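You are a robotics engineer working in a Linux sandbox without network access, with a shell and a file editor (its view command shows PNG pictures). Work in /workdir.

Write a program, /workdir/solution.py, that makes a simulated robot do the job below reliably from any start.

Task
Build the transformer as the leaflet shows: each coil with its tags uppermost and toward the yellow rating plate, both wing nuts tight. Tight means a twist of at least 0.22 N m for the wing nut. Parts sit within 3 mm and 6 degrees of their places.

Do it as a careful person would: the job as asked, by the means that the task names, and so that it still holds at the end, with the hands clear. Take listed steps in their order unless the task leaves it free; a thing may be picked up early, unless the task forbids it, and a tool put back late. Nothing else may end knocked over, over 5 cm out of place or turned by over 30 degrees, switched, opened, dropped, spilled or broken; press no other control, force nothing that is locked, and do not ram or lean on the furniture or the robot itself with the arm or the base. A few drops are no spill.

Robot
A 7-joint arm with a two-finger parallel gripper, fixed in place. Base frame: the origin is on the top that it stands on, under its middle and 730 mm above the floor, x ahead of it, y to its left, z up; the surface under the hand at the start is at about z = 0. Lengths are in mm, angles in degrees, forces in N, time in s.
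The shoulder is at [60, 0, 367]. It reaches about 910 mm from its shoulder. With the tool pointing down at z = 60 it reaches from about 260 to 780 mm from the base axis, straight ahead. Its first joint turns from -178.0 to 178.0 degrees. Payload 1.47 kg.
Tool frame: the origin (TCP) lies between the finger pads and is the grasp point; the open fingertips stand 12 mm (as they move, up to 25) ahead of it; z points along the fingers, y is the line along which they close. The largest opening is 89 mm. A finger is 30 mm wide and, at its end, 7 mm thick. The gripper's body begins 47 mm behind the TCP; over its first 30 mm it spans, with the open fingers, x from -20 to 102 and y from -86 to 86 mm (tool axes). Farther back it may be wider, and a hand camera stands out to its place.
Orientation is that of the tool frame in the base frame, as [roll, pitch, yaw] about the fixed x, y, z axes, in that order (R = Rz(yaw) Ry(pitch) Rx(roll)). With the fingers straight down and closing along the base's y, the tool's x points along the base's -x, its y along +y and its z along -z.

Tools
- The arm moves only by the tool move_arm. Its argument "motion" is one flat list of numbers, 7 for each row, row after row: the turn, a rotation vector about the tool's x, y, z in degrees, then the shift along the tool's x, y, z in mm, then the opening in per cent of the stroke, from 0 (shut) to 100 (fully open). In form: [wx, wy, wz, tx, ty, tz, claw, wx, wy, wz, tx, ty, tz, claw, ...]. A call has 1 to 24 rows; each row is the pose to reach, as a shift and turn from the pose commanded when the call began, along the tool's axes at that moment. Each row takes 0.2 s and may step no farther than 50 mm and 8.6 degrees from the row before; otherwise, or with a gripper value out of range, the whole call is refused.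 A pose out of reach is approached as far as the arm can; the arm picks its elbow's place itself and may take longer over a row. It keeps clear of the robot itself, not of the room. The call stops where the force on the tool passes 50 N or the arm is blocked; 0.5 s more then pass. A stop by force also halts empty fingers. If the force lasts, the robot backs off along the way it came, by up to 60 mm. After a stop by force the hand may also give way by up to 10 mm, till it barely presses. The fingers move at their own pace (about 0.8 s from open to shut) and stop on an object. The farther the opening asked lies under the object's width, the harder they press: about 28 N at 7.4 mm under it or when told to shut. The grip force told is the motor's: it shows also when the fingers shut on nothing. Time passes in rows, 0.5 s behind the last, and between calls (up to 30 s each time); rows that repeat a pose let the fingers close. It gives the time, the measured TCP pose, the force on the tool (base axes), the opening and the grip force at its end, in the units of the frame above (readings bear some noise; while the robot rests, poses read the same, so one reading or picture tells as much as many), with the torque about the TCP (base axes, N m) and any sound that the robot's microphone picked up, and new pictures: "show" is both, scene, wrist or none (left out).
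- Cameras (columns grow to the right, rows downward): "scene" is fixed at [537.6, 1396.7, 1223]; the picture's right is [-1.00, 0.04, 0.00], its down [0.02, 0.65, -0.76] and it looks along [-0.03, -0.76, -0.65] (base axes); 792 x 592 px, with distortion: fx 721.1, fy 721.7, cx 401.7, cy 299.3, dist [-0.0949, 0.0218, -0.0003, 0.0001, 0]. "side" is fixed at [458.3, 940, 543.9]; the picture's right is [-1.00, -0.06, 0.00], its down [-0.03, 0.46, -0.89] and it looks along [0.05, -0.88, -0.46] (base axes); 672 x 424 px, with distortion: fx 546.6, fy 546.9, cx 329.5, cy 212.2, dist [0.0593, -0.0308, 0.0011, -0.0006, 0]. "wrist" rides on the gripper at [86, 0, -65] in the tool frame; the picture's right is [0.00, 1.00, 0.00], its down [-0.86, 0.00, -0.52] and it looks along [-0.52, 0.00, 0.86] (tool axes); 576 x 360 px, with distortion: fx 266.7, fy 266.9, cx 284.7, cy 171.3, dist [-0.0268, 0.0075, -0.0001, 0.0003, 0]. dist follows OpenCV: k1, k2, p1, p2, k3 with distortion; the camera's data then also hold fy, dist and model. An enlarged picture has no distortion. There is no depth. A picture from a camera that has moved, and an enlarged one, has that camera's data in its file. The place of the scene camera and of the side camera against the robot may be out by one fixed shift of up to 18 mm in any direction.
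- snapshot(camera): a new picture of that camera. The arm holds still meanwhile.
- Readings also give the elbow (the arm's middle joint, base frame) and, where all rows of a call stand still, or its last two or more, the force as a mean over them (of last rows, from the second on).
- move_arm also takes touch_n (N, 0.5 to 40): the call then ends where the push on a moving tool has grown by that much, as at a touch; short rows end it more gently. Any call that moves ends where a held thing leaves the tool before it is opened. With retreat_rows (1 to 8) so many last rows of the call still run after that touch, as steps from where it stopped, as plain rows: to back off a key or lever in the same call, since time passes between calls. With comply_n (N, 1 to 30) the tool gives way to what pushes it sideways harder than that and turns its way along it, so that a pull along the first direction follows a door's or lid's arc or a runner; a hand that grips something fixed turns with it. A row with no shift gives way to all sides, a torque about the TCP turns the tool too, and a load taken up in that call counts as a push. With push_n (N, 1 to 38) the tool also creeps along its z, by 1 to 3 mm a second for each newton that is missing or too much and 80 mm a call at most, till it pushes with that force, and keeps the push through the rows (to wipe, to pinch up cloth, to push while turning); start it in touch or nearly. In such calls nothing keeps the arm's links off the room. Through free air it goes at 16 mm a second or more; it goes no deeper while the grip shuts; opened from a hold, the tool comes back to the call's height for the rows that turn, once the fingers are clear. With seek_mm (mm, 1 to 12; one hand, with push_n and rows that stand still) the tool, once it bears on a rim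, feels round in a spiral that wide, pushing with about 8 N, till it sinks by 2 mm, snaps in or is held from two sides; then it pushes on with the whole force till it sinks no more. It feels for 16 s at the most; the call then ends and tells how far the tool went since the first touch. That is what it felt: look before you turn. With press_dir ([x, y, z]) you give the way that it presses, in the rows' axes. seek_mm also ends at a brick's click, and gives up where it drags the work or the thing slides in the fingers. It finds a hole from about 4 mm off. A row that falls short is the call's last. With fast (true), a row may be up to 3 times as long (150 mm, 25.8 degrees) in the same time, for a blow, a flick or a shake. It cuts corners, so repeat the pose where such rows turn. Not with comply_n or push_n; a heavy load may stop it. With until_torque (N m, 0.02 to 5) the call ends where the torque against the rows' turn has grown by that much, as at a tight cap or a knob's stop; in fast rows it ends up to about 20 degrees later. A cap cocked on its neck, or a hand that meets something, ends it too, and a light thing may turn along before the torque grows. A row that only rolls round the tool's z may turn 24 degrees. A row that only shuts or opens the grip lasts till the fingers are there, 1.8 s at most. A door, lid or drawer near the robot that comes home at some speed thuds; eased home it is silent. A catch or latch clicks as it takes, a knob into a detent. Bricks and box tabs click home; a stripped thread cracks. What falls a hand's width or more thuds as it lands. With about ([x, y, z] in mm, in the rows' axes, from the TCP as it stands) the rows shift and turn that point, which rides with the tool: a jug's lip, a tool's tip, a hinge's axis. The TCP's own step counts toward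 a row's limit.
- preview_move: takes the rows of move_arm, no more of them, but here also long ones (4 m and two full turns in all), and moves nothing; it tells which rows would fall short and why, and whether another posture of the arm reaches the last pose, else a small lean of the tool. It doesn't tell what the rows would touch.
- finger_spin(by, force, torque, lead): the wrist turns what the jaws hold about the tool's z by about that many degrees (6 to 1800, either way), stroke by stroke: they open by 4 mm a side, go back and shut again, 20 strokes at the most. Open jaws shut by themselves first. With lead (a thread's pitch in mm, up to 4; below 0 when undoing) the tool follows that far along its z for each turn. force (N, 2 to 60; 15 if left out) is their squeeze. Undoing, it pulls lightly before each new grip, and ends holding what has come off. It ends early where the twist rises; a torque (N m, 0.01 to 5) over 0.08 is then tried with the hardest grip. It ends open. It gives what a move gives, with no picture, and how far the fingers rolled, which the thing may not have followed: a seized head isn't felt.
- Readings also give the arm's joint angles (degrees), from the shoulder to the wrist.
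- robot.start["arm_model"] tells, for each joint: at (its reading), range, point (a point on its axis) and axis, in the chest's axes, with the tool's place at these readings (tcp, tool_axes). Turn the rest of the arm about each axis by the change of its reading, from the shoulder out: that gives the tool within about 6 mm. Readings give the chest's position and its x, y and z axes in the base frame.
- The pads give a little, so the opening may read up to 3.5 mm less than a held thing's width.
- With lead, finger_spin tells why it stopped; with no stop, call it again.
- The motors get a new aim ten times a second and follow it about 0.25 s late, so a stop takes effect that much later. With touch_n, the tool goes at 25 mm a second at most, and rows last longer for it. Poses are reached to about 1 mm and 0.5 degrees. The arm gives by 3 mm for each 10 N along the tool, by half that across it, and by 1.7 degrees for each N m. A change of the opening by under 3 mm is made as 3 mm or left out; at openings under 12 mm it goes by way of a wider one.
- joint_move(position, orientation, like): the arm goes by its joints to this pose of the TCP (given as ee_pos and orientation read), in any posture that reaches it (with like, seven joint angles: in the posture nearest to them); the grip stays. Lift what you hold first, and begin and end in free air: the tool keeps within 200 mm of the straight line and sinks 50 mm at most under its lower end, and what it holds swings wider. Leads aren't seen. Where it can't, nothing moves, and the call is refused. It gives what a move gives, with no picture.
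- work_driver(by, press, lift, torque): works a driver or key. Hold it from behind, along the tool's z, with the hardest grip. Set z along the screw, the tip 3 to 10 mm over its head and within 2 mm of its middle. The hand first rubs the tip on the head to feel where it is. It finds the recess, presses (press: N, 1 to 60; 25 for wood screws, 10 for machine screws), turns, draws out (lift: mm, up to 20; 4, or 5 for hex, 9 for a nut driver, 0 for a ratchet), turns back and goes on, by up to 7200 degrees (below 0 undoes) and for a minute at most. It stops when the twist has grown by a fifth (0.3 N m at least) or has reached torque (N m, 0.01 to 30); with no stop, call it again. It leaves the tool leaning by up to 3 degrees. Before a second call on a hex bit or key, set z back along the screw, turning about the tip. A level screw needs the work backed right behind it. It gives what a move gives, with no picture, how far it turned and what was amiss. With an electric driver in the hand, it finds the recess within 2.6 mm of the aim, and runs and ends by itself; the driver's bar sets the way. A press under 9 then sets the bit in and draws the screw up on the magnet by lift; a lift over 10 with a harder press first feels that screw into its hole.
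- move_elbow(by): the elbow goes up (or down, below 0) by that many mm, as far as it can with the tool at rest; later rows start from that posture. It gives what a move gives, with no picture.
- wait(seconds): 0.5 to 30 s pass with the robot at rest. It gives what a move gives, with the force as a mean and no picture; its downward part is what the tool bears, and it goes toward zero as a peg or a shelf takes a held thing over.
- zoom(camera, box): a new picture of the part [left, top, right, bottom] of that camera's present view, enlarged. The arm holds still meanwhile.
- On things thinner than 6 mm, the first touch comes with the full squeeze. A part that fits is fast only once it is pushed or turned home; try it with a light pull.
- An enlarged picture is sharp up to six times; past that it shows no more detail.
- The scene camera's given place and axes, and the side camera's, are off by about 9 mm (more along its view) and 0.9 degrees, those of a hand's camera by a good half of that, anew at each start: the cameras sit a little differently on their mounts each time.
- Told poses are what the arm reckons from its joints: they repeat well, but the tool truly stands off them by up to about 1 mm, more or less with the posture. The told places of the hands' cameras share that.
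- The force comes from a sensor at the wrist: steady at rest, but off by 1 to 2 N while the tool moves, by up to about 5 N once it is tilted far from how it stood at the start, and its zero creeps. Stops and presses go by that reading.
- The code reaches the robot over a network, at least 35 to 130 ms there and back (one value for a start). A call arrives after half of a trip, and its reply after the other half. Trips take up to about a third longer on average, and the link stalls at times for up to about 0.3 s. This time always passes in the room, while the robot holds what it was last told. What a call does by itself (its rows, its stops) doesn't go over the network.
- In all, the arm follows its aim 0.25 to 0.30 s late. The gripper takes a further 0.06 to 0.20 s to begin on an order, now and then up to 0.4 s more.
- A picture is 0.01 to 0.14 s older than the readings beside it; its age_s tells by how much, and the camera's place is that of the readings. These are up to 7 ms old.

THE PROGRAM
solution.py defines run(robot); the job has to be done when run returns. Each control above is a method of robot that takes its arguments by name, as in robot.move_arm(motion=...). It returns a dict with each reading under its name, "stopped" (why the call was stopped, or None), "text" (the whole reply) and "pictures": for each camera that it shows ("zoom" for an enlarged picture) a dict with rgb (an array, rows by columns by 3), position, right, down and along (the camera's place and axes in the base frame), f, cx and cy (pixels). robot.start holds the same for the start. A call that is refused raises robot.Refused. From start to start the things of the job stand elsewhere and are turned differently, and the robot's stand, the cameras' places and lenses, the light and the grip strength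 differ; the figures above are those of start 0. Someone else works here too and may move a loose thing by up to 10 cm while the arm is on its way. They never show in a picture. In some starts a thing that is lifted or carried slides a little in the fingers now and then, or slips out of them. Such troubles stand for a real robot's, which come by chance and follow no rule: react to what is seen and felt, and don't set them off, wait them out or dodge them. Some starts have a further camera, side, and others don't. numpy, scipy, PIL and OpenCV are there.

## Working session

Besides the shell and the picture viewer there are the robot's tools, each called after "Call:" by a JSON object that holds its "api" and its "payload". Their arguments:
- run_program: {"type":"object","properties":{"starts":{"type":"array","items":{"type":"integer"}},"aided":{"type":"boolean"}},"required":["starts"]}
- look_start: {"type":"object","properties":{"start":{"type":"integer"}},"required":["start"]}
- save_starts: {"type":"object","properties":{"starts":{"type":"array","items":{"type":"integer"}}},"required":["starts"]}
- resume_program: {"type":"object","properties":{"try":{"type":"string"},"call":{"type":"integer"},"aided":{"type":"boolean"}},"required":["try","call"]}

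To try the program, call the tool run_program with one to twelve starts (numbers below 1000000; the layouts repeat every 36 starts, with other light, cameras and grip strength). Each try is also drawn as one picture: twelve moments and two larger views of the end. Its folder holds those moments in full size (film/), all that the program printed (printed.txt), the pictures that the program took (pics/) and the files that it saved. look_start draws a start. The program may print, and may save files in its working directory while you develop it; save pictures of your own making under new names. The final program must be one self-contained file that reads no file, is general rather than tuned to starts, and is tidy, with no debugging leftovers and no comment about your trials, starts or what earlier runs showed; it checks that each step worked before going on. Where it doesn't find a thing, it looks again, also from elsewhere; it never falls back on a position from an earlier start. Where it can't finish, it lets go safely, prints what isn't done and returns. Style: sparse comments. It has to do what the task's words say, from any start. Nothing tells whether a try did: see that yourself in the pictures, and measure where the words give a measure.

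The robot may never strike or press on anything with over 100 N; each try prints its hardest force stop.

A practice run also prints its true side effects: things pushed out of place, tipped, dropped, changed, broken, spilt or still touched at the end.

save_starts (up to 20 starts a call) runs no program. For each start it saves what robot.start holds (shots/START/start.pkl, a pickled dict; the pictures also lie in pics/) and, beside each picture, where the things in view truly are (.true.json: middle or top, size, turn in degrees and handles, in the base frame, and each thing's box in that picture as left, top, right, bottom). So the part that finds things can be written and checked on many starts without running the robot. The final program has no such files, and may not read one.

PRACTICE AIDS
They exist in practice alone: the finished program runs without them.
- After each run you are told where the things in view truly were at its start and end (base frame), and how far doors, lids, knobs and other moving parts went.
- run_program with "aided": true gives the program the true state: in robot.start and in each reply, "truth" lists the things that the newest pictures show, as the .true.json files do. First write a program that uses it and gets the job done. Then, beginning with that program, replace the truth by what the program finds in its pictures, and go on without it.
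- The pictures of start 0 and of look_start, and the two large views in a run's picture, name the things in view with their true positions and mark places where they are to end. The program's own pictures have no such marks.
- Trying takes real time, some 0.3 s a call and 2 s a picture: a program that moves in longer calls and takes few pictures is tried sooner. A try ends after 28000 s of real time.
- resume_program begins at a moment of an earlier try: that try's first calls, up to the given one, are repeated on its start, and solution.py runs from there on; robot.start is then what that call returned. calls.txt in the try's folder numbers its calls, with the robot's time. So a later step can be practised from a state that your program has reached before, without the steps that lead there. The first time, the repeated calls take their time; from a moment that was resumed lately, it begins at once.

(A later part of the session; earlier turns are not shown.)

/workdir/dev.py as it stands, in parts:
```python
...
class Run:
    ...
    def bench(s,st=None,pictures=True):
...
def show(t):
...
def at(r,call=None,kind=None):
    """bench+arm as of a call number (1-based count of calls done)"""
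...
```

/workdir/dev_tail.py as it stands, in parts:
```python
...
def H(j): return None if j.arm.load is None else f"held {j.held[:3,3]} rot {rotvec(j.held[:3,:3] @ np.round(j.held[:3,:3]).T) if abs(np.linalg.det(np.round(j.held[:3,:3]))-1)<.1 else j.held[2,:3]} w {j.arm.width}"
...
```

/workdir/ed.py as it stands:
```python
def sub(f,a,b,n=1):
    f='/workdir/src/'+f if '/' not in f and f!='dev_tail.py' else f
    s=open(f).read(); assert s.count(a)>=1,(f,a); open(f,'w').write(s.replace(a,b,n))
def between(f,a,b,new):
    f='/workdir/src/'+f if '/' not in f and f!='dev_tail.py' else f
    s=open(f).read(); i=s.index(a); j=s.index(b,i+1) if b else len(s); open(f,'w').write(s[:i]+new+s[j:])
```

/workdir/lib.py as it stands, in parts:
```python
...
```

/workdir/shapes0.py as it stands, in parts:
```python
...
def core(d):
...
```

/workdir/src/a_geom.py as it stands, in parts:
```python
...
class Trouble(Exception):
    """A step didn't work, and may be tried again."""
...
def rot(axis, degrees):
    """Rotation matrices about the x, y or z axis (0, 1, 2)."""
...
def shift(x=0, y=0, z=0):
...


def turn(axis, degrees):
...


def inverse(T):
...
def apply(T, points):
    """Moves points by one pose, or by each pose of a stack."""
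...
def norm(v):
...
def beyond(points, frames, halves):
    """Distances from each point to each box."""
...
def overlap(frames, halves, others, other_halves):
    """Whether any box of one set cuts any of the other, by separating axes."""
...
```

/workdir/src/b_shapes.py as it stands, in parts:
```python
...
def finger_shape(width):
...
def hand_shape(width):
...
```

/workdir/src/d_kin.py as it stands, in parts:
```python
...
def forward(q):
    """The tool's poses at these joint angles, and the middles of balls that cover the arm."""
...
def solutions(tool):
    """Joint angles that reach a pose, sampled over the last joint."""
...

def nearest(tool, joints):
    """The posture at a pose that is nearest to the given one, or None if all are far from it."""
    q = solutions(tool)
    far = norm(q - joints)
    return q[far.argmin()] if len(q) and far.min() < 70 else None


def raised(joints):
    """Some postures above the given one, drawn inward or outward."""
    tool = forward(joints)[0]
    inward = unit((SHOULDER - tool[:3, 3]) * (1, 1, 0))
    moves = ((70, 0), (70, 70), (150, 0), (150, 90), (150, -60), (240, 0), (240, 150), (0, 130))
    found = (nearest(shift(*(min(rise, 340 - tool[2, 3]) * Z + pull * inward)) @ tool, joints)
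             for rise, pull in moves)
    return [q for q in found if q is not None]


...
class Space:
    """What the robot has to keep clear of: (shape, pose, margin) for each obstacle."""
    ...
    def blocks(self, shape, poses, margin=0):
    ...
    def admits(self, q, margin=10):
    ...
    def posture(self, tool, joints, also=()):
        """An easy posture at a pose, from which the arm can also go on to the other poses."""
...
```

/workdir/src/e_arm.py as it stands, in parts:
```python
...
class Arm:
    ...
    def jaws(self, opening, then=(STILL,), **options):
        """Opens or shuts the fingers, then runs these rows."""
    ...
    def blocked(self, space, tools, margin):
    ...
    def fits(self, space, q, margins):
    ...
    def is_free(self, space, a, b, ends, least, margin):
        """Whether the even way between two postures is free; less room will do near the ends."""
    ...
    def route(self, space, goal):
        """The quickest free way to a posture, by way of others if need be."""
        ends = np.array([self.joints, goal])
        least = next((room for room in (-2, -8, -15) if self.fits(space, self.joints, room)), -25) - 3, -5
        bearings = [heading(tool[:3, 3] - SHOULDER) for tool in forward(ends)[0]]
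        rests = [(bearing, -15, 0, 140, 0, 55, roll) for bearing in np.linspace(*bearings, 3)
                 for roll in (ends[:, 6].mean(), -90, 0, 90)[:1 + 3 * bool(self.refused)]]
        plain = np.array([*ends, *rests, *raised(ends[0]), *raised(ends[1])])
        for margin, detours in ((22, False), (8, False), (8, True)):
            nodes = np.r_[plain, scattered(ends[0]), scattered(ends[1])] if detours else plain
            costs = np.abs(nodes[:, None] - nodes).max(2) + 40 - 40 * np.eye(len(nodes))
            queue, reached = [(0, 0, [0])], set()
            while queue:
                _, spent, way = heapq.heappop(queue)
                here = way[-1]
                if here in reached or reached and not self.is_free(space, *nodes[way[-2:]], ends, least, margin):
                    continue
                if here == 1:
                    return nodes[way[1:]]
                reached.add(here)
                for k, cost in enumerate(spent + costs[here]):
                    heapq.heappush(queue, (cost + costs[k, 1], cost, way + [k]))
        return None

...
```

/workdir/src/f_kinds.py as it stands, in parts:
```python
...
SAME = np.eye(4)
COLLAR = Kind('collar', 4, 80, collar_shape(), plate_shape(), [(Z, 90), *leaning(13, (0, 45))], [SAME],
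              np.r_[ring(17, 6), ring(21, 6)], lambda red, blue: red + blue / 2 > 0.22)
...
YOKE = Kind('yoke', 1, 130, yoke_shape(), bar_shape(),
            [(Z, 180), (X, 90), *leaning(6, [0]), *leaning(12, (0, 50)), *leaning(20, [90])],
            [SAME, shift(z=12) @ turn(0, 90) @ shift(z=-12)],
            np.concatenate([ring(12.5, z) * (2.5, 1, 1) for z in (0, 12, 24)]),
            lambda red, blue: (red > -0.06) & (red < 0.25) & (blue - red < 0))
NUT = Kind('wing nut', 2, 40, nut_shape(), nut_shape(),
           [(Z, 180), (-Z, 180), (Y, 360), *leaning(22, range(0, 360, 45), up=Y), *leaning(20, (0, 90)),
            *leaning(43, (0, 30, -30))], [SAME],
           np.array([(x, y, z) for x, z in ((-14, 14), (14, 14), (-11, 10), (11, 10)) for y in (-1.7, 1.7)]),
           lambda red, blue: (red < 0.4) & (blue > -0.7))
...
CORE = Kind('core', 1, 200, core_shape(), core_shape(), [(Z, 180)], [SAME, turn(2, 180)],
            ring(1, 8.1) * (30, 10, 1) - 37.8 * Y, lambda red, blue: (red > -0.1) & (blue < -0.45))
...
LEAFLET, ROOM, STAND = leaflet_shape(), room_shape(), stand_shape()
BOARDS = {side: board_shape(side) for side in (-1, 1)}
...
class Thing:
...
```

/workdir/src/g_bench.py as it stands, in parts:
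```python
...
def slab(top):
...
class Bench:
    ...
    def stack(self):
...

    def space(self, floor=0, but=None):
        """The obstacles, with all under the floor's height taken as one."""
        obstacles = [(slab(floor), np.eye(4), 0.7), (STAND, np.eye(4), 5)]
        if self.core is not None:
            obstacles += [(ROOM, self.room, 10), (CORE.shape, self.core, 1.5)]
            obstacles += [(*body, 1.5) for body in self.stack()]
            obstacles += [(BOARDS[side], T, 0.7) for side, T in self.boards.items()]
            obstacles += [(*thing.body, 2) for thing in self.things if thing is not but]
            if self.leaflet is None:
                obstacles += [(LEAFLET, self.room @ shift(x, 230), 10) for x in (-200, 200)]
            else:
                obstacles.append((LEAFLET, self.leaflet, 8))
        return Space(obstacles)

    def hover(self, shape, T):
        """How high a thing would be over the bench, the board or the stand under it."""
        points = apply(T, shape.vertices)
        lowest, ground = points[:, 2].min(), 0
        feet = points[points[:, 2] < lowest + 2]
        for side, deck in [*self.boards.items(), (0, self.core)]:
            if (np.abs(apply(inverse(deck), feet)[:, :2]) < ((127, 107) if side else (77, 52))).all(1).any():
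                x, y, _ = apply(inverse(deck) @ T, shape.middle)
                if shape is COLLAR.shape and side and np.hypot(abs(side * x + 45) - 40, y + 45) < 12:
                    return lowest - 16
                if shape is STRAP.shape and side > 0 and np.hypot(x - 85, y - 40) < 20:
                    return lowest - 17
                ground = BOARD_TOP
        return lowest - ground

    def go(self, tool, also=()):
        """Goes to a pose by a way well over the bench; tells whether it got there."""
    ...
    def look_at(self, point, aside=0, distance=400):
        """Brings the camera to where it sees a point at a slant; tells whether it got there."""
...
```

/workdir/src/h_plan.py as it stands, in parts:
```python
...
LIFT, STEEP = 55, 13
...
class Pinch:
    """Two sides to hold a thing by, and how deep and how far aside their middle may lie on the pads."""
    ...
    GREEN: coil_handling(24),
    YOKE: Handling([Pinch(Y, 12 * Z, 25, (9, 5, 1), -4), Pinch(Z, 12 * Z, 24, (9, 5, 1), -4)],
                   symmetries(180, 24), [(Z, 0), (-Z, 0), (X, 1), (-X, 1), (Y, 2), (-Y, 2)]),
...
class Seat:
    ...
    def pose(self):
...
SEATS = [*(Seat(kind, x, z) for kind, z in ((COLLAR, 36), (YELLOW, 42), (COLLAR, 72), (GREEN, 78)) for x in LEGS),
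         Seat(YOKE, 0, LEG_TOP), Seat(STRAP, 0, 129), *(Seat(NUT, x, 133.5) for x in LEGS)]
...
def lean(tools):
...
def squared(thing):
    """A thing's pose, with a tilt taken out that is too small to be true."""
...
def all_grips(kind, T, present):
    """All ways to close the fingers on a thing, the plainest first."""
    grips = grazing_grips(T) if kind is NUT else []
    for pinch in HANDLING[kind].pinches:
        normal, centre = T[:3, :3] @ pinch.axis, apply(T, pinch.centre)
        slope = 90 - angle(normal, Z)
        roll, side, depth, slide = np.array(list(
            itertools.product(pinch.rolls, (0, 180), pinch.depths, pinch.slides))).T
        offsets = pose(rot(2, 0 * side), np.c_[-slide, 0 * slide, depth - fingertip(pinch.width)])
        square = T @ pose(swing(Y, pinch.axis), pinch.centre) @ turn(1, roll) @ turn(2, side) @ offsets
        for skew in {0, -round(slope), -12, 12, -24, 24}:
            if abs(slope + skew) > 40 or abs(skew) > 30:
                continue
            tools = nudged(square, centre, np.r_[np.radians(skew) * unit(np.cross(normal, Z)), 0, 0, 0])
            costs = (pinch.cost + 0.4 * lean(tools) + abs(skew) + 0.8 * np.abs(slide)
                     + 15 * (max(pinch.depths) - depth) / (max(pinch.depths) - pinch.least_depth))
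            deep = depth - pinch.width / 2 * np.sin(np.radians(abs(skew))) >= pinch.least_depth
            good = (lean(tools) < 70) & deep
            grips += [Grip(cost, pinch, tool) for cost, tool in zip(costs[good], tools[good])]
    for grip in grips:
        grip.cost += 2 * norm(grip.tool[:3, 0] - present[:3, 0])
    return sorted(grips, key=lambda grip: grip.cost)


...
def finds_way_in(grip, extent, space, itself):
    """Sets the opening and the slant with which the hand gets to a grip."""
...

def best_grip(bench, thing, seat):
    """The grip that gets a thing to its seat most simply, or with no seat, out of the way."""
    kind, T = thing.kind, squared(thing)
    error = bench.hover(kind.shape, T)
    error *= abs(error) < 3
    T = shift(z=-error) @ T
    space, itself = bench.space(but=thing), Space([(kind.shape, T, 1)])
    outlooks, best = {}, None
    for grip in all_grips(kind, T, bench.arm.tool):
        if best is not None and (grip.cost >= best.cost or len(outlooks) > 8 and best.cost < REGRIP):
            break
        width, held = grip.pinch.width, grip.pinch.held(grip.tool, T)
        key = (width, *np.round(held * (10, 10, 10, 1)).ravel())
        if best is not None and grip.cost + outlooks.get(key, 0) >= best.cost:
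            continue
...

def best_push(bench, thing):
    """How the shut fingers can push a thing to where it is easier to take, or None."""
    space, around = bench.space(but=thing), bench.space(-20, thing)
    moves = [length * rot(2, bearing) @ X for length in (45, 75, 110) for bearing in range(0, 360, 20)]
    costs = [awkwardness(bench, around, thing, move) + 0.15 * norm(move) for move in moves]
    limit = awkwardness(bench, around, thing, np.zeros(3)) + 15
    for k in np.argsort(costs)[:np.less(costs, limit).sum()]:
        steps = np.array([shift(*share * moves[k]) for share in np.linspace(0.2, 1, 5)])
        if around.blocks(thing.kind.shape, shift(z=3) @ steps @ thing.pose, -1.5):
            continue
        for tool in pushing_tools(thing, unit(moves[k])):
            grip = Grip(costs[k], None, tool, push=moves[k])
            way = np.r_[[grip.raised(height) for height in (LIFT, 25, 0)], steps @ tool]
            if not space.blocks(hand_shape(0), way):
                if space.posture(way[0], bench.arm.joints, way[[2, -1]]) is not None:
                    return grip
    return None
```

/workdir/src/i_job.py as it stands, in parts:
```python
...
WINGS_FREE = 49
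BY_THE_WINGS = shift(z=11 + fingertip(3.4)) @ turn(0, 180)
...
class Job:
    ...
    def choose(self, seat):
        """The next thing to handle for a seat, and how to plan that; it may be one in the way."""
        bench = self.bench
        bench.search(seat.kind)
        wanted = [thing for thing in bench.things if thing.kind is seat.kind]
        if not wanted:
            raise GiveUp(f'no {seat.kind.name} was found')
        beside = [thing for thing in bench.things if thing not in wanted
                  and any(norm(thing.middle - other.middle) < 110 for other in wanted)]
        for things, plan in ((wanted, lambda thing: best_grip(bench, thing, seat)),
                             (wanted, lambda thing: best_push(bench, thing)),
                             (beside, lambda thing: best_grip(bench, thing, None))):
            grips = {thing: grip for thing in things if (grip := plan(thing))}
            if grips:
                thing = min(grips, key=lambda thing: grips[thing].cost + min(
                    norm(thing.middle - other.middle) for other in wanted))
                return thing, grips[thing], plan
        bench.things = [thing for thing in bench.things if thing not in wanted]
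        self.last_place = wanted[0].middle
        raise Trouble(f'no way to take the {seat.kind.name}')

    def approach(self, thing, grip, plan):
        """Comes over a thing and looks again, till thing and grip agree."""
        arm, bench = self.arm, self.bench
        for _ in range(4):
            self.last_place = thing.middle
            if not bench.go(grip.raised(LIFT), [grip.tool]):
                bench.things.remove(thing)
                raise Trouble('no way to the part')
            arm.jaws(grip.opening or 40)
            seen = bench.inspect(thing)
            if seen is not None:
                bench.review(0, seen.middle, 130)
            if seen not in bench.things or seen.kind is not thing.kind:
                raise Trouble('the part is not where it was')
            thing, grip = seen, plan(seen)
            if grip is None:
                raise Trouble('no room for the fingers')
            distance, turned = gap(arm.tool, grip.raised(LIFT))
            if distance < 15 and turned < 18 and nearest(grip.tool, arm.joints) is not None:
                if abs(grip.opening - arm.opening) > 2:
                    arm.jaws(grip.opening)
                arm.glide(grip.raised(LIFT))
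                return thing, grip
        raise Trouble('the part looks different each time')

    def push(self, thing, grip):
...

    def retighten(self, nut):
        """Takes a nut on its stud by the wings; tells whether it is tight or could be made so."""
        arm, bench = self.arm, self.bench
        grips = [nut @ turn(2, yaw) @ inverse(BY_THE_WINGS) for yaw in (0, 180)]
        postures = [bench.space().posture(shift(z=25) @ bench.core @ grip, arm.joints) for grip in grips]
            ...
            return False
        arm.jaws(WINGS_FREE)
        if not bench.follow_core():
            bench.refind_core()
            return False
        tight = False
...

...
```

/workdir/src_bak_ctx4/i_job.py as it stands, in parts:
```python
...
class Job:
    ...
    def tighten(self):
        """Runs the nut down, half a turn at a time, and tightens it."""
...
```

```bash
cd /workdir && cat >> dev.py <<'E'
def G(g): return None if g is None else f"cost {g.cost:.0f} {'push' if g.pinch is None else 'XYZ'[g.pinch.axis.argmax()]} lean {lean(g.tool):.0f} tcp {g.tool[:3,3].round()} open {g.opening} slant {g.slant} {'graze' if g.grazing else ''} {'' if g.push is None else g.push.round()}"
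def at_seat(r,k,call=None):
    e=[e for e in r.D['events'] if e[0]=='state' and len(e[1]['built'])==k][0]
    _,a=at(r,call or e[2]); b=r.bench(e[1],pictures=False); b.arm=a; return b,a
E
cat > /tmp/t23.py <<'E'
import sys; sys.path.insert(0,'/workdir')
from dev import *
r=Run('025_start66'); b,a=at_seat(r,4,214); seat=SEATS[4]
for t in [t for t in b.things if t.kind is COLLAR]:
    g=best_grip(b,t,seat); tool=g.raised(LIFT); sp=b.space(45); q=b.space().posture(tool,a.joints,[g.tool])
    print(show(t),G(g),'blocked',a.blocked(sp,tool,0),a.width,q,a.joints,[a.fits(sp,a.joints,m) for m in (0,-2,-8,-15)], None if q is None else ([a.fits(sp,q,m) for m in (0,-2,-5,-8)],sp.admits(q,0)))
    for w in (88.8,62,40):
        a.width=w; print(w,a.blocked(sp,tool,0),a.blocked(b.space(),tool,0),None if q is None else a.route(sp,q))
    a.width=88.8
r=Run('025_start44'); b,a=at_seat(r,11,506); b.things=[]
for s,y in zip(SEATS[10:],(52,49)): b.built[s]=s.pose@turn(2,y)
nut=b.built[SEATS[10]]; print(a.joints,a.width)
for yaw in (0,180):
    grip=b.core@nut@turn(2,yaw)@inverse(BY_THE_WINGS); tool=shift(z=25)@grip
    print(b.space().posture(tool,a.joints),b.space().posture(tool,a.joints,[grip]),a.blocked(b.space(45),tool,0))
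E
python /tmp/t23.py; grep -n "STAND\b" -A8 src/f_kinds.py src/b_shapes.py | head -40; grep -n "def hand_shape" -B22 -A16 src/b_shapes.py
```

```text
collar [ 103.7 -165.3   19.4] tilt 1 yaw -46 m98 s0.60 cost 38 Y lean 30 tcp [ 111. -173.   38.] open 62 slant 1   blocked False 88.3 [-65.17   8.56   3.16 154.36 -11.84  46.7   -6.  ] [-115.8  -44.1   21.4  157.2 -155.6  -50.1  153.9] [True, True, True, True] ([True, True, True, True], np.True_)
88.8 False False [[-124.96  -46.89    0.15  144.79  -86.7   -29.28  130.46]
 [ -53.75  -15.09   -3.93  158.59  -26.21   42.38   17.99]
 [ -65.17    8.56    3.16  154.36  -11.84   46.7    -6.  ]]
62 False False [[-124.96  -46.89    0.15  144.79  -86.7   -29.28  130.46]
 [ -53.75  -15.09   -3.93  158.59  -26.21   42.38   17.99]
 [ -65.17    8.56    3.16  154.36  -11.84   46.7    -6.  ]]
40 False False [[-124.96  -46.89    0.15  144.79  -86.7   -29.28  130.46]
 [ -53.75  -15.09   -3.93  158.59  -26.21   42.38   17.99]
 [ -65.17    8.56    3.16  154.36  -11.84   46.7    -6.  ]]
collar [ 160.  -108.9   19.2] tilt 1 yaw 45 m176 s0.76 cost 34 X lean 15 tcp [ 170. -119.   37.] open 62 slant 1   blocked False 88.8 [-39.35  -3.66  -7.57 169.17  -1.93  29.47   0.  ] [-115.8  -44.1   21.4  157.2 -155.6  -50.1  153.9] [True, True, True, True] ([True, True, True, True], np.True_)
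88.8 False False [[-122.67  -34.24   29.28  139.94 -156.68  -55.42  159.  ]
 [ -39.53  -25.94   -3.06  167.58  -31.57  -18.5    15.39]
 [ -39.35   -3.66   -7.57  169.17   -1.93   29.47    0.  ]]
62 False False [[-122.67  -34.24   29.28  139.94 -156.68  -55.42  159.  ]
 [ -39.53  -25.94   -3.06  167.58  -31.57  -18.5    15.39]
 [ -39.35   -3.66   -7.57  169.17   -1.93   29.47    0.  ]]
40 False False [[-122.67  -34.24   29.28  139.94 -156.68  -55.42  159.  ]
 [ -39.53  -25.94   -3.06  167.58  -31.57  -18.5    15.39]
 [ -39.35   -3.66   -7.57  169.17   -1.93   29.47    0.  ]]
[-23.6 -25.3  30.5 161.6  19.8  43.2  75.7] 10.1
[ 16.18  -9.9   -3.94 152.09  -0.99  37.84  96.  ] [ 16.18  -9.9   -3.94 152.09  -0.99  37.84  96.  ] False
[ 16.18  -9.9   -3.94 152.09  -0.99  37.84 -84.  ] [ 16.18  -9.9   -3.94 152.09  -0.99  37.84 -84.  ] False
src/f_kinds.py:65:LEAFLET, ROOM, STAND = leaflet_shape(), room_shape(), stand_shape()
src/f_kinds.py-66-BOARDS = {side: board_shape(side) for side in (-1, 1)}
src/f_kinds.py-67-
src/f_kinds.py-68-
src/f_kinds.py-69-@dataclass(eq=False)
src/f_kinds.py-70-class Thing:
src/f_kinds.py-71-    kind: Kind
src/f_kinds.py-72-    pose: np.ndarray
src/f_kinds.py-73-    pictures: list = ()
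242-        s.block(span(48), span(48), (100, 400), shift(60) @ turn(2, yaw))
243-    s.block(span(40, -100), span(40, 180), (100, 1200))
244-    return s
245-
246-
247-def fingertip(width):
248-    """How far the fingertips stand ahead of the TCP at this opening."""
249-    return np.sqrt(55 ** 2 - (width / 2 - 8.94) ** 2) - 30.04
250-
251-
252-@functools.cache
253-def finger_shape(width):
254-    s = Shape()
255-    y, z = width / 2, fingertip(width)
256-    finger = ((15, 0, 7, -40, 0), (8.5, 7, 13, -40, -6), (14, -2, 17, -54, -36),
257-              (7, 13, 30, -68, -44), (6, 25, 42, -92, -55))
258-    for (half, inner, outer, back, front), side in itertools.product(finger, (-1, 1)):
259-        s.block(span(half), (side * (y + inner), side * (y + outer)), (z + back, z + front))
260-    return s
261-
262-
263-@functools.cache
264:def hand_shape(width):
265-    s = copy.deepcopy(finger_shape(width))
266-    s.block(span(23), span(52), (-77, -45))
267-    s.block(span(38), span(57), (-160, -75))
268-    s.block((-54, -25), span(18), (-128, -77))
269-    s.block((68, 111), span(19), (-99, -56))
270-    s.block((30, 85), span(9), (-128, -73))
271-    return s
272-
273-
```

```bash
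cd /workdir && cat > /tmp/t23.py <<'E'
import sys; sys.path.insert(0,'/workdir')
from dev import *
r=Run('025_start66'); seat=SEATS[4]
for call in (214,220,226):
    b,a=at(r,call); 
    e=[e for e in r.D['events'] if e[0]=='add' and e[1]['kind']=='collar' and r.D['pics'][e[2]]['call']<=call][-1][1]
    t=Thing(COLLAR,e['pose']); b.things.append(t)
    g=best_grip(b,t,seat); tool=g.raised(LIFT); sp=b.space(45); q=b.space().posture(tool,a.joints,[g.tool])
    print(show(t),G(g),'blocked',a.blocked(sp,tool,0),a.width,q,a.joints,[a.fits(sp,a.joints,m) for m in (0,-2,-8,-15)], None if q is None else ([a.fits(sp,q,m) for m in (0,-2,-5,-8)],sp.admits(q,0)))
    for w in (88.8,62,40):
        a.width=w; print(w,a.blocked(sp,tool,0),a.blocked(b.space(),tool,0),None if q is None else a.route(sp,q) is not None)
r=Run('025_start44'); b,a=at_seat(r,11,506); b.things=[]
for s,y in zip(SEATS[10:],(52,49)): b.built[s]=s.pose@turn(2,y)
nut=b.built[SEATS[10]]; print(a.joints,a.width,a.tool[:3,3])
for yaw in (0,180):
    grip=b.core@nut@turn(2,yaw)@inverse(BY_THE_WINGS); tool=shift(z=25)@grip
    q=b.space().posture(tool,a.joints,[grip]); print(q,a.route(b.space(45),q), b.space().posture(tool,a.joints))
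E
python /tmp/t23.py; grep -n "def stand_shape" -A10 src/b_shapes.py;  grep 'seated -> True' runs/025_start44/debug.txt | tail -6
```

```text
collar [ 102.8 -165.7   19.9] tilt 2 yaw 45 m0 s0.00 cost 35 X lean 30 tcp [ 110. -173.   38.] open 62 slant 0   blocked True 88.3 [-80.05   3.29  14.82 162.2  -15.27  44.2   -6.  ] [-115.8  -44.1   21.4  157.2 -155.6  -50.1  153.9] [True, True, True, True] ([False, False, True, True], np.True_)
88.8 True True True
62 False False True
40 False False True
collar [ 102.7 -165.8   19.4] tilt 1 yaw 45 m0 s0.00 cost 31 X lean 15 tcp [ 113. -176.   37.] open 62 slant 0   blocked True 88.3 [-69.42  -7.72  -0.45 173.94 -13.31  28.12 -12.  ] [-87.9 -54.3   4.5 168.8   0.8  59.2  25.2] [True, True, True, True] ([False, True, True, True], np.True_)
88.8 True True True
62 False False True
40 False False True
collar [ 102.8 -165.8   19.4] tilt 1 yaw 135 m0 s0.00 cost 31 Y lean 15 tcp [ 113. -176.   37.] open 62 slant 0   blocked True 88.3 [-69.32  -7.7   -0.52 173.93 -13.37  28.11 -12.  ] [-87.9 -54.5   4.5 168.9   0.7  59.2  25.1] [True, True, True, True] ([False, True, True, True], np.True_)
88.8 True True True
62 False False True
40 False False True
[-23.6 -25.3  30.5 161.6  19.8  43.2  75.7] 10.1 [348.7  23.9 198.6]
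[ 16.18  -9.9   -3.94 152.09  -0.99  37.84  96.  ] [[ 16.18  -9.9   -3.94 152.09  -0.99  37.84  96.  ]] [ 16.18  -9.9   -3.94 152.09  -0.99  37.84  96.  ]
[ 16.18  -9.9   -3.94 152.09  -0.99  37.84 -84.  ] None [ 16.18  -9.9   -3.94 152.09  -0.99  37.84 -84.  ]
236:def stand_shape():
237-    """The robot's own stand."""
238-    s = Shape()
239-    s.block(span(138), (-125, 220), (60, 102))
240-    s.block(span(110), span(110), (0, 60))
241-    for yaw in (0, 45):
242-        s.block(span(48), span(48), (100, 400), shift(60) @ turn(2, yaw))
243-    s.block(span(40, -100), span(40, 180), (100, 1200))
244-    return s
245-
246-
[328 555s] seated -> True [ 0.2  0.4 -0.6] [ 0.1 -0.1 -0.1] m111 s0.82 p136
[423 756s] seated -> True [ 0.1 -0.6  0.1] [-2.3 -0.8 55.7] m36 s0.59 p154
[505 938s] seated -> True [-0.5 -0.3 -0.3] [ 1.3  1.  49.2] m52 s0.71 p169
[506 938s] seated -> True [-0.6 -0.1  0.4] [ 1.5  1.  53.7] m59 s0.70 p170
[507 938s] seated -> True [-0.6 -0.1  0.5] [ 1.6  1.2 53.8] m58 s0.70 p171
[508 938s] seated -> True [-0.6 -0.1  0.5] [ 1.6  1.1 53.8] m58 s0.70 p172
```

```bash
cd /workdir && cat > /tmp/t24.py <<'E'
import sys; sys.path.insert(0,'/workdir')
from dev import *
r=Run('025_start44'); b,a=at_seat(r,11,506); b.things=[]
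for s,y in zip(SEATS[10:],(52,49)): b.built[s]=s.pose@turn(2,y)
nut=b.built[SEATS[10]]
grip=b.core@nut@turn(2,180)@inverse(BY_THE_WINGS); tool=shift(z=25)@grip
sp=b.space(45); q=b.space().posture(tool,a.joints,[grip])
print(tool[:3,3],[a.fits(sp,q,m) for m in (8,4,0,-2,-5,-8)])
for p in raised(q): print(p,forward(p)[0][:3,3],a.is_free(sp,p,q,np.array([a.joints,q]),(-5,-5),8),[a.fits(sp,p,m) for m in (22,8,0)])
p=raised(q)[0]; Q=np.linspace(p,q,int(norm(p-q)/1.8)+3)
for x in Q: print(x,forward(x)[0][:3,3],2*norm(x-q)-5,[a.fits(sp,x,m) for m in (8,4,0,-2,-5)])
E
python /tmp/t24.py
```

```text
[400.22  74.66 194.46] [True, True, True, True, True, True]
[ 14.81 -18.88  -2.41 146.86  -0.9   52.06 -84.  ] [400.22  74.66 264.46] True [True, True, True]
[ 13.73 -35.08  -1.39 158.77  -0.88  56.37 -84.  ] [331.84  59.66 264.46] True [True, True, True]
[ 14.54 -24.13  -1.95 138.18  -0.79  66.   -84.  ] [400.22  74.66 340.  ] True [True, True, True]
[ 13.63 -44.44  -1.05 151.43  -0.7   73.07 -84.  ] [312.31  55.37 340.  ] True [True, True, True]
[ 16.62 -12.1   -3.99 127.57  -0.85  64.56 -84.  ] [458.82  87.52 340.  ] True [True, True, True]
[ 14.54 -24.13  -1.95 138.18  -0.79  66.   -84.  ] [400.22  74.66 340.  ] True [True, True, True]
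[ 13.38 -60.    -0.77 158.17  -0.6   81.88 -84.  ] [253.7   42.51 340.  ] True [True, True, True]
[ 34.41 -46.63 -28.9  174.74 -26.65  51.32 -66.  ] [273.24  46.79 194.46] True [True, True, True]
[ 14.81 -18.88  -2.41 146.86  -0.9   52.06 -84.  ] [400.22  74.66 264.46] 30.467539192354515 [True, True, True, True, True]
[ 14.93 -18.06  -2.55 147.34  -0.91  50.77 -84.  ] [400.93  74.87 257.95] 27.243217447595008 [True, True, True, True, True]
[ 15.06 -17.25  -2.68 147.81  -0.91  49.48 -84.  ] [401.49  75.04 251.45] 24.018895702835515 [True, True, True, True, True]
[ 15.18 -16.43  -2.82 148.29  -0.92  48.18 -84.  ] [401.91  75.17 244.97] 20.794573958076008 [True, True, True, True, True]
[ 15.31 -15.61  -2.96 148.76  -0.93  46.89 -84.  ] [402.19  75.26 238.53] 17.570252213316515 [True, True, True, True, True]
[ 15.43 -14.8   -3.1  149.24  -0.94  45.6  -84.  ] [402.32  75.3  232.11] 14.345930468557011 [True, True, True, True, True]
[ 15.56 -13.98  -3.24 149.72  -0.95  44.3  -84.  ] [402.31  75.31 225.73] 11.121608723797518 [True, True, True, True, True]
[ 15.68 -13.16  -3.38 150.19  -0.96  43.01 -84.  ] [402.17  75.26 219.39] 7.8972869790379985 [True, True, True, True, True]
[ 15.81 -12.35  -3.52 150.67  -0.96  41.72 -84.  ] [401.88  75.18 213.09] 4.6729652342785055 [True, True, True, True, True]
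[ 15.93 -11.53  -3.66 151.14  -0.97  40.43 -84.  ] [401.46  75.05 206.83] 1.4486434895189992 [True, True, True, True, True]
[ 16.06 -10.71  -3.8  151.62  -0.98  39.13 -84.  ] [400.9   74.88 200.62] -1.775678255240492 [True, True, True, True, True]
[ 16.18  -9.9   -3.94 152.09  -0.99  37.84 -84.  ] [400.22  74.66 194.46] -5.0 [True, True, True, True, True]
```

```bash
cd /workdir && cat > /tmp/t24.py <<'E'
import sys; sys.path.insert(0,'/workdir')
from dev import *
r=Run('025_start44'); b,a=at_seat(r,11,506); b.things=[]
for s,y in zip(SEATS[10:],(52,49)): b.built[s]=s.pose@turn(2,y)
nut=b.built[SEATS[10]]
grip=b.core@nut@turn(2,180)@inverse(BY_THE_WINGS); tool=shift(z=25)@grip
sp=b.space(45); q=b.space().posture(tool,a.joints,[grip]); ends=np.array([a.joints,q])
for p in raised(a.joints): print(p,forward(p)[0][:3,3],a.is_free(sp,a.joints,p,ends,(-5,-5),8),[a.is_free(sp,p,g,ends,(-5,-5),8) for g in raised(q)])
p,g=raised(a.joints)[2],raised(q)[2]
for x in np.linspace(p,g,12):
    T=forward(x)[0]; H=hand_shape(10)
    hit=[i for i in range(len(sp.frames)) if overlap((T@H.frames),H.halves+8,sp.frames[i:i+1],sp.halves[i:i+1])]
    print(x,T[:3,3],sp.admits(x,8),[(sp.frames[i][:3,3],sp.halves[i]) for i in hit])
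print(b.leaflet,b.room)
E
python /tmp/t24.py; grep -n "def room_shape" -B14 -A12 src/b_shapes.py
```

```text
[-23.54 -35.4   26.69 155.27  18.51  59.49  75.  ] [348.33  24.29 268.15] False [np.False_, np.False_, np.False_, np.False_, np.False_, np.False_, np.False_, np.False_]
[-15.89 -53.79  19.05 165.83  17.25  68.37  75.  ] [278.58  18.41 268.15] False [np.False_, np.False_, np.False_, np.False_, np.False_, np.False_, np.False_, np.False_]
[-24.49 -39.86  23.45 146.03  16.19  73.13  75.  ] [348.33  24.29 340.  ] False [np.False_, np.False_, np.False_, np.False_, np.False_, np.False_, np.False_, np.False_]
[-16.66 -60.83  14.3  157.11  13.17  84.2   75.  ] [258.65  16.73 340.  ] False [np.False_, np.False_, np.False_, np.False_, np.False_, np.False_, np.False_, np.False_]
[-28.79 -26.8   28.83 136.88  14.33  68.62  78.  ] [408.12  29.32 340.  ] False [np.False_, np.False_, np.False_, np.False_, np.False_, np.False_, np.False_, np.False_]
[-24.49 -39.86  23.45 146.03  16.19  73.13  75.  ] [348.33  24.29 340.  ] False [np.False_, np.False_, np.False_, np.False_, np.False_, np.False_, np.False_, np.False_]
[-24.49 -39.86  23.45 146.03  16.19  73.13  75.  ] [348.33  24.29 340.  ] False []
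[-20.94 -38.43  21.14 145.32  14.65  72.48  60.55] [352.51  28.82 342.88] False []
[-17.4  -37.    18.83 144.6   13.11  71.84  46.09] [356.8   33.26 345.16] False []
[-13.85 -35.57  16.52 143.89  11.56  71.19  31.64] [361.21  37.65 346.84] False []
[-10.3  -34.14  14.21 143.18  10.02  70.54  17.18] [365.74  42.02 347.93] False []
[ -6.75 -32.71  11.91 142.46   8.47  69.89   2.73] [370.39  46.4  348.42] True []
[ -3.2  -31.28   9.6  141.75   6.93  69.24 -11.73] [375.16  50.83 348.33] True []
[  0.34 -29.85   7.29 141.03   5.38  68.59 -26.18] [380.03  55.35 347.68] True []
[  3.89 -28.42   4.98 140.32   3.84  67.94 -40.64] [384.99  59.97 346.49] True []
[  7.44 -26.99   2.67 139.61   2.3   67.29 -55.09] [390.02  64.71 344.79] True []
[ 10.99 -25.56   0.36 138.89   0.75  66.64 -69.55] [395.1   69.61 342.61] True []
[ 14.54 -24.13  -1.95 138.18  -0.79  66.   -84.  ] [400.22  74.66 340.  ] True []
[[  -0.69    0.72    0.    500.28]
 [  -0.72   -0.69    0.   -238.41]
 [   0.      0.      1.      0.  ]
 [   0.      0.      0.      1.  ]] [[ -0.7    0.71   0.   372.45]
 [ -0.71  -0.7    0.    52.61]
 [  0.     0.     1.     0.  ]
 [  0.     0.     0.     1.  ]]
214-    for y in (19, 61) if side > 0 else ():
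215-        s.block(span(20, 85), span(3.5, y), (0, 17))
216-    return s
217-
218-
219-def leaflet_shape():
220-    s = Shape(10)
221-    sheet = shift(0, -98, 7.5) @ turn(0, 60)
222-    s.block(span(210), (0, 300), (-6, 0), sheet)
223-    s.block(span(210), span(98), (0, 7))
224-    s.loop(apply(sheet, [(-210, 0, 0), (210, 0, 0), (210, 300, 0), (-210, 300, 0)]))
225-    return s
226-
227-
228:def room_shape():
229-    """The wall and its shelf, in the frame of the core."""
230-    s = Shape()
231-    s.block(span(900), (410, 500), (0, 1200))
232-    s.block(span(900), (190, 500), (610, 1200))
233-    return s
234-
235-
236-def stand_shape():
237-    """The robot's own stand."""
238-    s = Shape()
239-    s.block(span(138), (-125, 220), (60, 102))
240-    s.block(span(110), span(110), (0, 60))
```

```bash
cd /workdir && python - <<'E'
from ed import *
sub('d_kin.py','''def nearest(tool, joints):
    """The posture at a pose that is nearest to the given one, or None if all are far from it."""
    q = solutions(tool)
''','''def nearest(tool, joints, space=None):
    """The posture at a pose that is nearest to the given one, or None if all are far from it."""
    q = solutions(tool)
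    if space is not None and len(q):
        q = q[space.admits(q, 22)]
''')
sub('d_kin.py','def raised(joints):','def raised(joints, space):')
sub('d_kin.py','''pull * inward)) @ tool, joints)''','''pull * inward)) @ tool, joints, space)''')
sub('e_arm.py','*raised(ends[0]), *raised(ends[1])','*raised(ends[0], space), *raised(ends[1], space)')
between('g_bench.py','    def space(self','    def hover','''    def space(self, floor=0, but=None, slack=0):
        """The obstacles, less some slack, with all under the floor's height taken as one."""
        obstacles = [(STAND, SAME, 5)]
        if self.core is not None:
            obstacles += [(ROOM, self.room, 10), (CORE.shape, self.core, 1.5)]
            obstacles += [(*body, 1.5) for body in self.stack()]
            obstacles += [(BOARDS[side], T, 0.7) for side, T in self.boards.items()]
            obstacles += [(*thing.body, 2) for thing in self.things if thing is not but]
            if self.leaflet is None:
                obstacles += [(LEAFLET, self.room @ shift(x, 230), 10) for x in (-200, 200)]
            else:
                obstacles.append((LEAFLET, self.leaflet, 8))
        return Space([(slab(floor), SAME, 0.7), *((shape, T, room - slack) for shape, T, room in obstacles)])

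''')
sub('h_plan.py','def best_grip(bench, thing, seat):','def best_grip(bench, thing, slack, seat=None):')
sub('h_plan.py','space, itself = bench.space(but=thing), Space','space, itself = bench.space(0, thing, slack), Space')
sub('h_plan.py','def best_push(bench, thing):','def best_push(bench, thing, slack):')
sub('h_plan.py','space, around = bench.space(but=thing), bench.space(-20, thing)','space, around = bench.space(0, thing, slack), bench.space(-20, thing, slack)')
sub('h_plan.py','''{0, -round(slope), -12, 12, -24, 24}:
            if abs(slope + skew) > 40 or abs(skew) > 30:''','''{0, -round(slope), -12, 12, -24, 24, -32, 32}:
            if abs(slope + skew) > 40 or abs(skew) > 32:''')
between('i_job.py','        for things, plan in ((wanted','        bench.things = [thing for thing in bench.things if thing not in wanted]','''        ways = ((wanted, functools.partial(best_grip, seat=seat)), (wanted, best_push), (beside, best_grip))
        for slack, (things, plan) in itertools.product((0, 1), ways):
            grips = {thing: grip for thing in things if (grip := plan(bench, thing, slack))}
            if grips:
                thing = min(grips, key=lambda thing: grips[thing].cost + min(
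                    norm(thing.middle - other.middle) for other in wanted))
                return thing, grips[thing], plan
''')
sub('i_job.py','thing, grip = seen, plan(seen)','thing, grip = seen, plan(bench, seen, 0) or plan(bench, seen, 2)')
sub('i_job.py','''            if not bench.go(grip.raised(LIFT), [grip.tool]):
                bench.things.remove(thing)
                raise Trouble('no way to the part')
            arm.jaws(grip.opening or 40)
''','''            opening = grip.opening or 40
            if arm.opening > opening + 2:
                arm.jaws(opening)
            if not bench.go(grip.raised(LIFT), [grip.tool]):
                bench.things.remove(thing)
                raise Trouble('no way to the part')
            if arm.opening < opening - 2:
                arm.jaws(opening)
''')
between('i_job.py','        grips = [nut @ turn(2, yaw)','        arm.jaws(WINGS_FREE)\n        if not bench.follow_core','''        grips = sorted((nut @ turn(2, yaw) @ inverse(BY_THE_WINGS) for yaw in (0, 180)),
                       key=lambda grip: self.wrist_turn(bench.core @ grip))
        for grip in grips:
            if bench.go(shift(z=25) @ bench.core @ grip, [bench.core @ grip]):
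                break
        else:
            bench.look_at(bench.core[:3, 3])
            return False
''')
sub('i_job.py','''    def retighten(self, nut):''','''    def wrist_turn(self, tool):
        """How far the last joint would be from where it has most room to tighten."""
        posture = self.bench.space().posture(tool, self.arm.joints)
        return np.inf if posture is None else abs(posture[6] + 20)

    def retighten(self, nut):''')
E
cat > /tmp/t25.py <<'E'
import sys; sys.path.insert(0,'/workdir')
from dev import *
r=Run('025_start44'); b,a=at_seat(r,11,506); b.things=[]
for s,y in zip(SEATS[10:],(52,49)): b.built[s]=s.pose@turn(2,y)
nut=b.built[SEATS[10]]
grip=b.core@nut@turn(2,180)@inverse(BY_THE_WINGS); tool=shift(z=25)@grip
sp=b.space(45); q=b.space().posture(tool,a.joints,[grip]); print(a.route(sp,q))
r=Run('025_start49'); b,a=at_seat(r,8); t=[t for t in b.things if t.kind is YOKE][0]
for e in [e[1] for e in r.D['events'] if e[0]=='add' and e[1]['kind']=='yoke'][:6]:
    t.pose=e['pose']; t0=time.time(); print(show(t),G(best_grip(b,t,0,SEATS[8])),G(best_push(b,t,0)),round(time.time()-t0,1))
r=Run('025_start54'); b,a=at_seat(r,11); t=[t for t in b.things if t.kind is NUT][0]
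for e in [e[1] for e in r.D['events'] if e[0]=='add' and e[1]['kind']=='wing nut' and 440<e[1]['pose'][0,3]<450][:6]:
    t.pose=e['pose']; t0=time.time(); print(show(t),[(G(best_grip(b,t,s,SEATS[11])),G(best_push(b,t,s))) for s in (1,2)],round(time.time()-t0,1))
E
python /tmp/t25.py
```

```text
None
yoke [817.2 257.8  12.5] tilt 0 yaw 126 m255 s0.88 None cost 191 push lean 22 tcp [826. 195.  39.] open 0 slant 0  [-8. 44.  0.] 2.6
yoke [816.7 253.7  12.1] tilt 1 yaw 127 m255 s0.88 None cost 193 push lean 22 tcp [826. 191.  31.] open 0 slant 0  [-8. 44.  0.] 2.4
yoke [816.7 257.4  12.5] tilt 1 yaw -56 m255 s0.88 None cost 191 push lean 22 tcp [826. 194.  39.] open 0 slant 0  [-8. 44.  0.] 2.3
yoke [807.4 289.4  12.2] tilt 1 yaw 138 m255 s0.88 None None 3.2
yoke [803.8 290.4  18.6] tilt 7 yaw 137 m255 s0.88 cost 43 Y lean 21 tcp [797. 288.  37.] open 49 slant 0   cost 178 push lean 22 tcp [812. 231.  31.] open 0 slant 0  [-8. 44.  0.] 3.4
yoke [807.8 289.7  12. ] tilt 0 yaw 136 m255 s0.88 None None 3.5
wing nut [ 457.3 -282.9    7.8] tilt 88 yaw 85 m75 s0.73 [(None, 'cost 4 push lean 22 tcp [ 465. -250.   39.] open 0 slant 0  [ -19. -108.    0.]'), ('cost 296 X lean 44 tcp [ 468. -284.   29.] open 52 slant 0 graze ', 'cost 4 push lean 22 tcp [ 465. -250.   39.] open 0 slant 0  [ -19. -108.    0.]')] 0.5
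wing nut [ 456.4 -283.     7.3] tilt 90 yaw 86 m75 s0.73 [('cost 307 X lean 33 tcp [ 464. -284.   29.] open 52 slant 0 graze ', 'cost 4 push lean 22 tcp [ 464. -250.   39.] open 0 slant 0  [ -19. -108.    0.]'), ('cost 306 X lean 33 tcp [ 464. -284.   29.] open 52 slant 0 graze ', 'cost 4 push lean 22 tcp [ 464. -250.   39.] open 0 slant 0  [ -19. -108.    0.]')] 0.5
wing nut [ 446.9 -305.4    6.6] tilt 118 yaw 36 m75 s0.73 [(None, 'cost -6 push lean 22 tcp [ 454. -278.   31.] open 0 slant 0  [ -19. -108.    0.]'), (None, 'cost -6 push lean 22 tcp [ 454. -278.   31.] open 0 slant 0  [ -19. -108.    0.]')] 0.2
wing nut [ 446.2 -305.5    6.6] tilt 118 yaw 36 m75 s0.73 [(None, 'cost -7 push lean 22 tcp [ 453. -279.   31.] open 0 slant 0  [ -19. -108.    0.]'), (None, 'cost -7 push lean 22 tcp [ 453. -279.   31.] open 0 slant 0  [ -19. -108.    0.]')] 0.2
wing nut [ 445.8 -305.5    6.6] tilt 118 yaw 36 m75 s0.73 [(None, 'cost -7 push lean 22 tcp [ 453. -279.   31.] open 0 slant 0  [ -19. -108.    0.]'), (None, 'cost -7 push lean 22 tcp [ 453. -279.   31.] open 0 slant 0  [ -19. -108.    0.]')] 0.2
wing nut [ 446.3 -306.     6.6] tilt 117 yaw 36 m75 s0.73 [(None, 'cost -7 push lean 22 tcp [ 453. -279.   31.] open 0 slant 0  [ -19. -108.    0.]'), (None, 'cost -7 push lean 22 tcp [ 453. -279.   31.] open 0 slant 0  [ -19. -108.    0.]')] 0.2
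```

```bash
cd /workdir && cat > /tmp/t26.py <<'E'
import sys; sys.path.insert(0,'/workdir')
from dev import *
from collections import Counter
r=Run('025_start44'); b,a=at_seat(r,11,506); b.things=[]
sp=b.space(45); print(a.joints,[sp.admits(a.joints,m) for m in (22,8,0,-8)],raised(a.joints,sp))
balls=forward(a.joints)[1]; D=beyond(balls,sp.frames,sp.halves); print(balls,D.min(1),sp.frames[D.argmin(1)][:,:3,3])
r=Run('025_start49'); b,a=at_seat(r,8); t=[t for t in b.things if t.kind is YOKE][0]
for i in (0,3):
  t.pose=[e[1] for e in r.D['events'] if e[0]=='add' and e[1]['kind']=='yoke'][i]['pose']
  T=squared(t); space,itself=b.space(but=t),Space([(YOKE.shape,T,1)]); C=Counter()
  for g in all_grips(YOKE,T,a.tool):
    n=T[:3,:3]@g.pinch.axis; k=('XYZ'[g.pinch.axis.argmax()],round(np.degrees(np.arcsin(abs(g.tool[2,1])))))
    if space.blocks(finger_shape(round(g.pinch.width)), g.tool): C[k,'fing']+=1; continue
    ext=2*np.abs(apply(inverse(g.tool)@T,YOKE.shape.vertices)[:,1]).max()
    if not finds_way_in(g,ext,space,itself): C[k,'way']+=1; continue
    if space.posture(g.tool,a.joints) is None: C[k,'post']+=1; continue
    if space.posture(g.raised(LIFT),a.joints,[g.tool]) is None: C[k,'post2']+=1; continue
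    C[k,'ok']+=1
  print(sorted(C.items()))
for ln in (0,15,24,32,45,55):
  out=[]
  for z in (25,40,95):
    rr=[x for x in range(700,900,4) if any(len(solutions(pose(rot(1,-ln)@rot(2,yaw)@rot(0,180),(60+x,0,z)))) for yaw in (90,))]
    out.append(max(rr,default=0))
  print(ln,out)
E
python /tmp/t26.py
```

```text
[-23.6 -25.3  30.5 161.6  19.8  43.2  75.7] [np.False_, np.False_, np.True_, np.True_] [array([ -1.23, -31.99,   5.3 , 155.85,   4.38,  57.  ,  87.  ]), array([  0.27, -51.4 ,   3.6 , 166.36,   4.02,  65.94,  87.  ]), array([ -1.78, -36.4 ,   4.95, 146.55,   4.  ,  70.7 ,  87.  ]), array([ -0.13, -58.8 ,   2.79, 157.53,   3.25,  82.18,  87.  ]), array([ -4.71, -23.44,   7.95, 137.24,   4.36,  66.96,  87.  ]), array([ -1.78, -36.4 ,   4.95, 146.55,   4.  ,  70.7 ,  87.  ])]
[[ -3.2   14.38 660.99]
 [-10.   101.97 641.47]
 [110.75  63.37 633.68]
 [163.64  54.25 574.35]
 [216.52  45.13 515.01]
 [270.39  -4.74 445.98]
 [284.94  73.92 446.85]
 [352.23  20.93 434.99]
 [351.24  21.78 375.  ]] [131.27  55.82 180.57 176.76 144.2  141.58 172.37 220.33 217.38] [[-100.  180.  650.]
 [-100.  180.  650.]
 [-100.  180.  650.]
 [  60.    0.  250.]
 [  60.    0.  250.]
 [  60.    0.  250.]
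 [  60.    0.  250.]
 [  60.    0.  250.]
 [  60.    0.  250.]]
[((('Y', 0), 'fing'), 72), ((('Y', 0), 'post'), 76), ((('Y', 0), 'way'), 14), ((('Y', 12), 'fing'), 220), ((('Y', 12), 'post'), 56), ((('Y', 12), 'way'), 48), ((('Y', 24), 'fing'), 216), ((('Y', 32), 'fing'), 216)]
[((('Y', 0), 'fing'), 72), ((('Y', 0), 'post'), 76), ((('Y', 0), 'way'), 14), ((('Y', 12), 'fing'), 236), ((('Y', 12), 'post'), 64), ((('Y', 12), 'way'), 24), ((('Y', 24), 'fing'), 216), ((('Y', 32), 'fing'), 216)]
0 [712, 716, 720]
15 [768, 772, 780]
24 [796, 800, 808]
32 [816, 820, 832]
45 [832, 840, 856]
55 [836, 840, 860]
```

```bash
cd /workdir && python - <<'E'
from ed import *
sub('h_plan.py','''{0, -round(slope), -12, 12, -24, 24, -32, 32}:
            if abs(slope + skew) > 40 or abs(skew) > 32:''','''{0, -round(slope), -12, 12, -24, 24}:
            if abs(slope + skew) > 40 or abs(skew) > 30:''')
sub('h_plan.py','[Pinch(Y, 12 * Z, 25, (9, 5, 1), -4), Pinch(Z, 12 * Z, 24, (9, 5, 1), -4)]','[Pinch(Y, 12 * Z, 25, (9, 5, 1), -5), Pinch(Z, 12 * Z, 24, (9, 5, 1), -5)]')
sub('d_kin.py','moves = ((70, 0), (70, 70),','moves = ((10, 0), (70, 0), (70, 70),')
E
python /tmp/t25.py | head -8; cat > /tmp/t27.py <<'E'
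import sys; sys.path.insert(0,'/workdir')
from dev import *
for d in sorted(glob.glob('/workdir/runs/02[3-9]_*')+glob.glob('/workdir/runs/03*')):
    try: r=Run(d.split('/')[-1])
    except Exception: continue
    b=r.bench(pictures=False); b.things=[]; sp=b.space()
    C=[(i,c) for i,c in enumerate(r.D['calls']) if 'joint angles' in c[2]]
    q=np.array([c[2]['joint angles'] for i,c in C]); balls=forward(q)[1]
    D=beyond(balls.reshape(-1,3),sp.frames,sp.halves); k=np.unravel_index(D.argmin(),D.shape); n=k[0]//9
    mv=np.array([c[0]=='move_arm' for i,c in C])
    print(d[-12:],'min clearance %.0f'%(D.min()-54),'ball',k[0]%9,sp.frames[k[1]][:3,3].round(),C[n][0],C[n][1][0],q[n].round(),'max|q3| late',np.abs(q[-150:,2]).max())
E
python /tmp/t27.py
```

```text
None
yoke [817.2 257.8  12.5] tilt 0 yaw 126 m255 s0.88 None cost 191 push lean 22 tcp [826. 195.  39.] open 0 slant 0  [-8. 44.  0.] 2.0
yoke [816.7 253.7  12.1] tilt 1 yaw 127 m255 s0.88 None cost 193 push lean 22 tcp [826. 191.  31.] open 0 slant 0  [-8. 44.  0.] 1.3
yoke [816.7 257.4  12.5] tilt 1 yaw -56 m255 s0.88 None cost 191 push lean 22 tcp [826. 194.  39.] open 0 slant 0  [-8. 44.  0.] 1.4
yoke [807.4 289.4  12.2] tilt 1 yaw 138 m255 s0.88 cost 59 Y lean 24 tcp [794. 288.  34.] open 40 slant 0   None 1.8
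yoke [803.8 290.4  18.6] tilt 7 yaw 137 m255 s0.88 cost 42 Y lean 21 tcp [797. 288.  37.] open 49 slant 0   cost 178 push lean 22 tcp [812. 231.  31.] open 0 slant 0  [-8. 44.  0.] 1.8
yoke [807.8 289.7  12. ] tilt 0 yaw 136 m255 s0.88 cost 59 Y lean 24 tcp [795. 289.  34.] open 40 slant 0   None 2.0
wing nut [ 457.3 -282.9    7.8] tilt 88 yaw 85 m75 s0.73 [(None, 'cost 4 push lean 22 tcp [ 465. -250.   39.] open 0 slant 0  [ -19. -108.    0.]'), ('cost 296 X lean 44 tcp [ 468. -284.   29.] open 52 slant 0 graze ', 'cost 4 push lean 22 tcp [ 465. -250.   39.] open 0 slant 0  [ -19. -108.    0.]')] 0.2
/023_start39 min clearance -6 ball 1 [-100.  180.  650.] 565 move_arm [-20. -43.  -8. 164.  -7.  59. -84.] max|q3| late 44.5
/023_start40 min clearance 0 ball 1 [-100.  180.  650.] 516 move_arm [-16. -37.  -1. 162.  -1.  56. -74.] max|q3| late 53.7
/024_start36 min clearance 18 ball 1 [-100.  180.  650.] 56 joint_move [-19. -33. -12. 154.  -4.  52. -24.] max|q3| late 18.2
/024_start37 min clearance 14 ball 1 [-100.  180.  650.] 15 joint_move [  -2.  -44.   20.  144. -108.  -18.  140.] max|q3| late 42.0
/024_start67 min clearance 12 ball 1 [-100.  180.  650.] 586 move_arm [-18. -24.  24. 162.  16.  42.  72.] max|q3| late 36.9
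/024_start71 min clearance 17 ball 0 [-100.  180.  650.] 13 joint_move [ -84.  -31.    4.  146. -122.  -20.  114.] max|q3| late 50.1
025_start107 min clearance 26 ball 0 [-100.  180.  650.] 24 joint_move [ -83.  -29.    4.  144. -123.  -19.  116.] max|q3| late 55.4
/025_start44 min clearance -32 ball 1 [-100.  180.  650.] 508 move_arm [-23. -34.  27. 156.  18.  57.  75.] max|q3| late 49.7
/025_start48 min clearance 19 ball 0 [-100.  180.  650.] 13 joint_move [ -82.  -30.    4.  145. -123.  -20.  115.] max|q3| late 23.3
/025_start49 min clearance 14 ball 1 [-100.  180.  650.] 46 joint_move [-46. -34.  -0. 155.  -4.  53.  30.] max|q3| late 98.5
/025_start54 min clearance 17 ball 0 [-100.  180.  650.] 13 joint_move [ -83.  -32.    5.  146. -124.  -20.  116.] max|q3| late 52.2
/025_start58 min clearance 1 ball 7 [ 689. -194.  905.] 0 joint_move [-100.  -42.   64.  123.   38.   82.    3.] max|q3| late 39.8
/025_start63 min clearance 15 ball 1 [-100.  180.  650.] 226 joint_move [ -5. -34.  12. 175.  10.  39. -48.] max|q3| late 48.4
/025_start66 min clearance -9 ball 7 [ 545. -261.  905.] 0 joint_move [-96. -54.  65. 123.  47.  88.  -2.] max|q3| late 110.4
```

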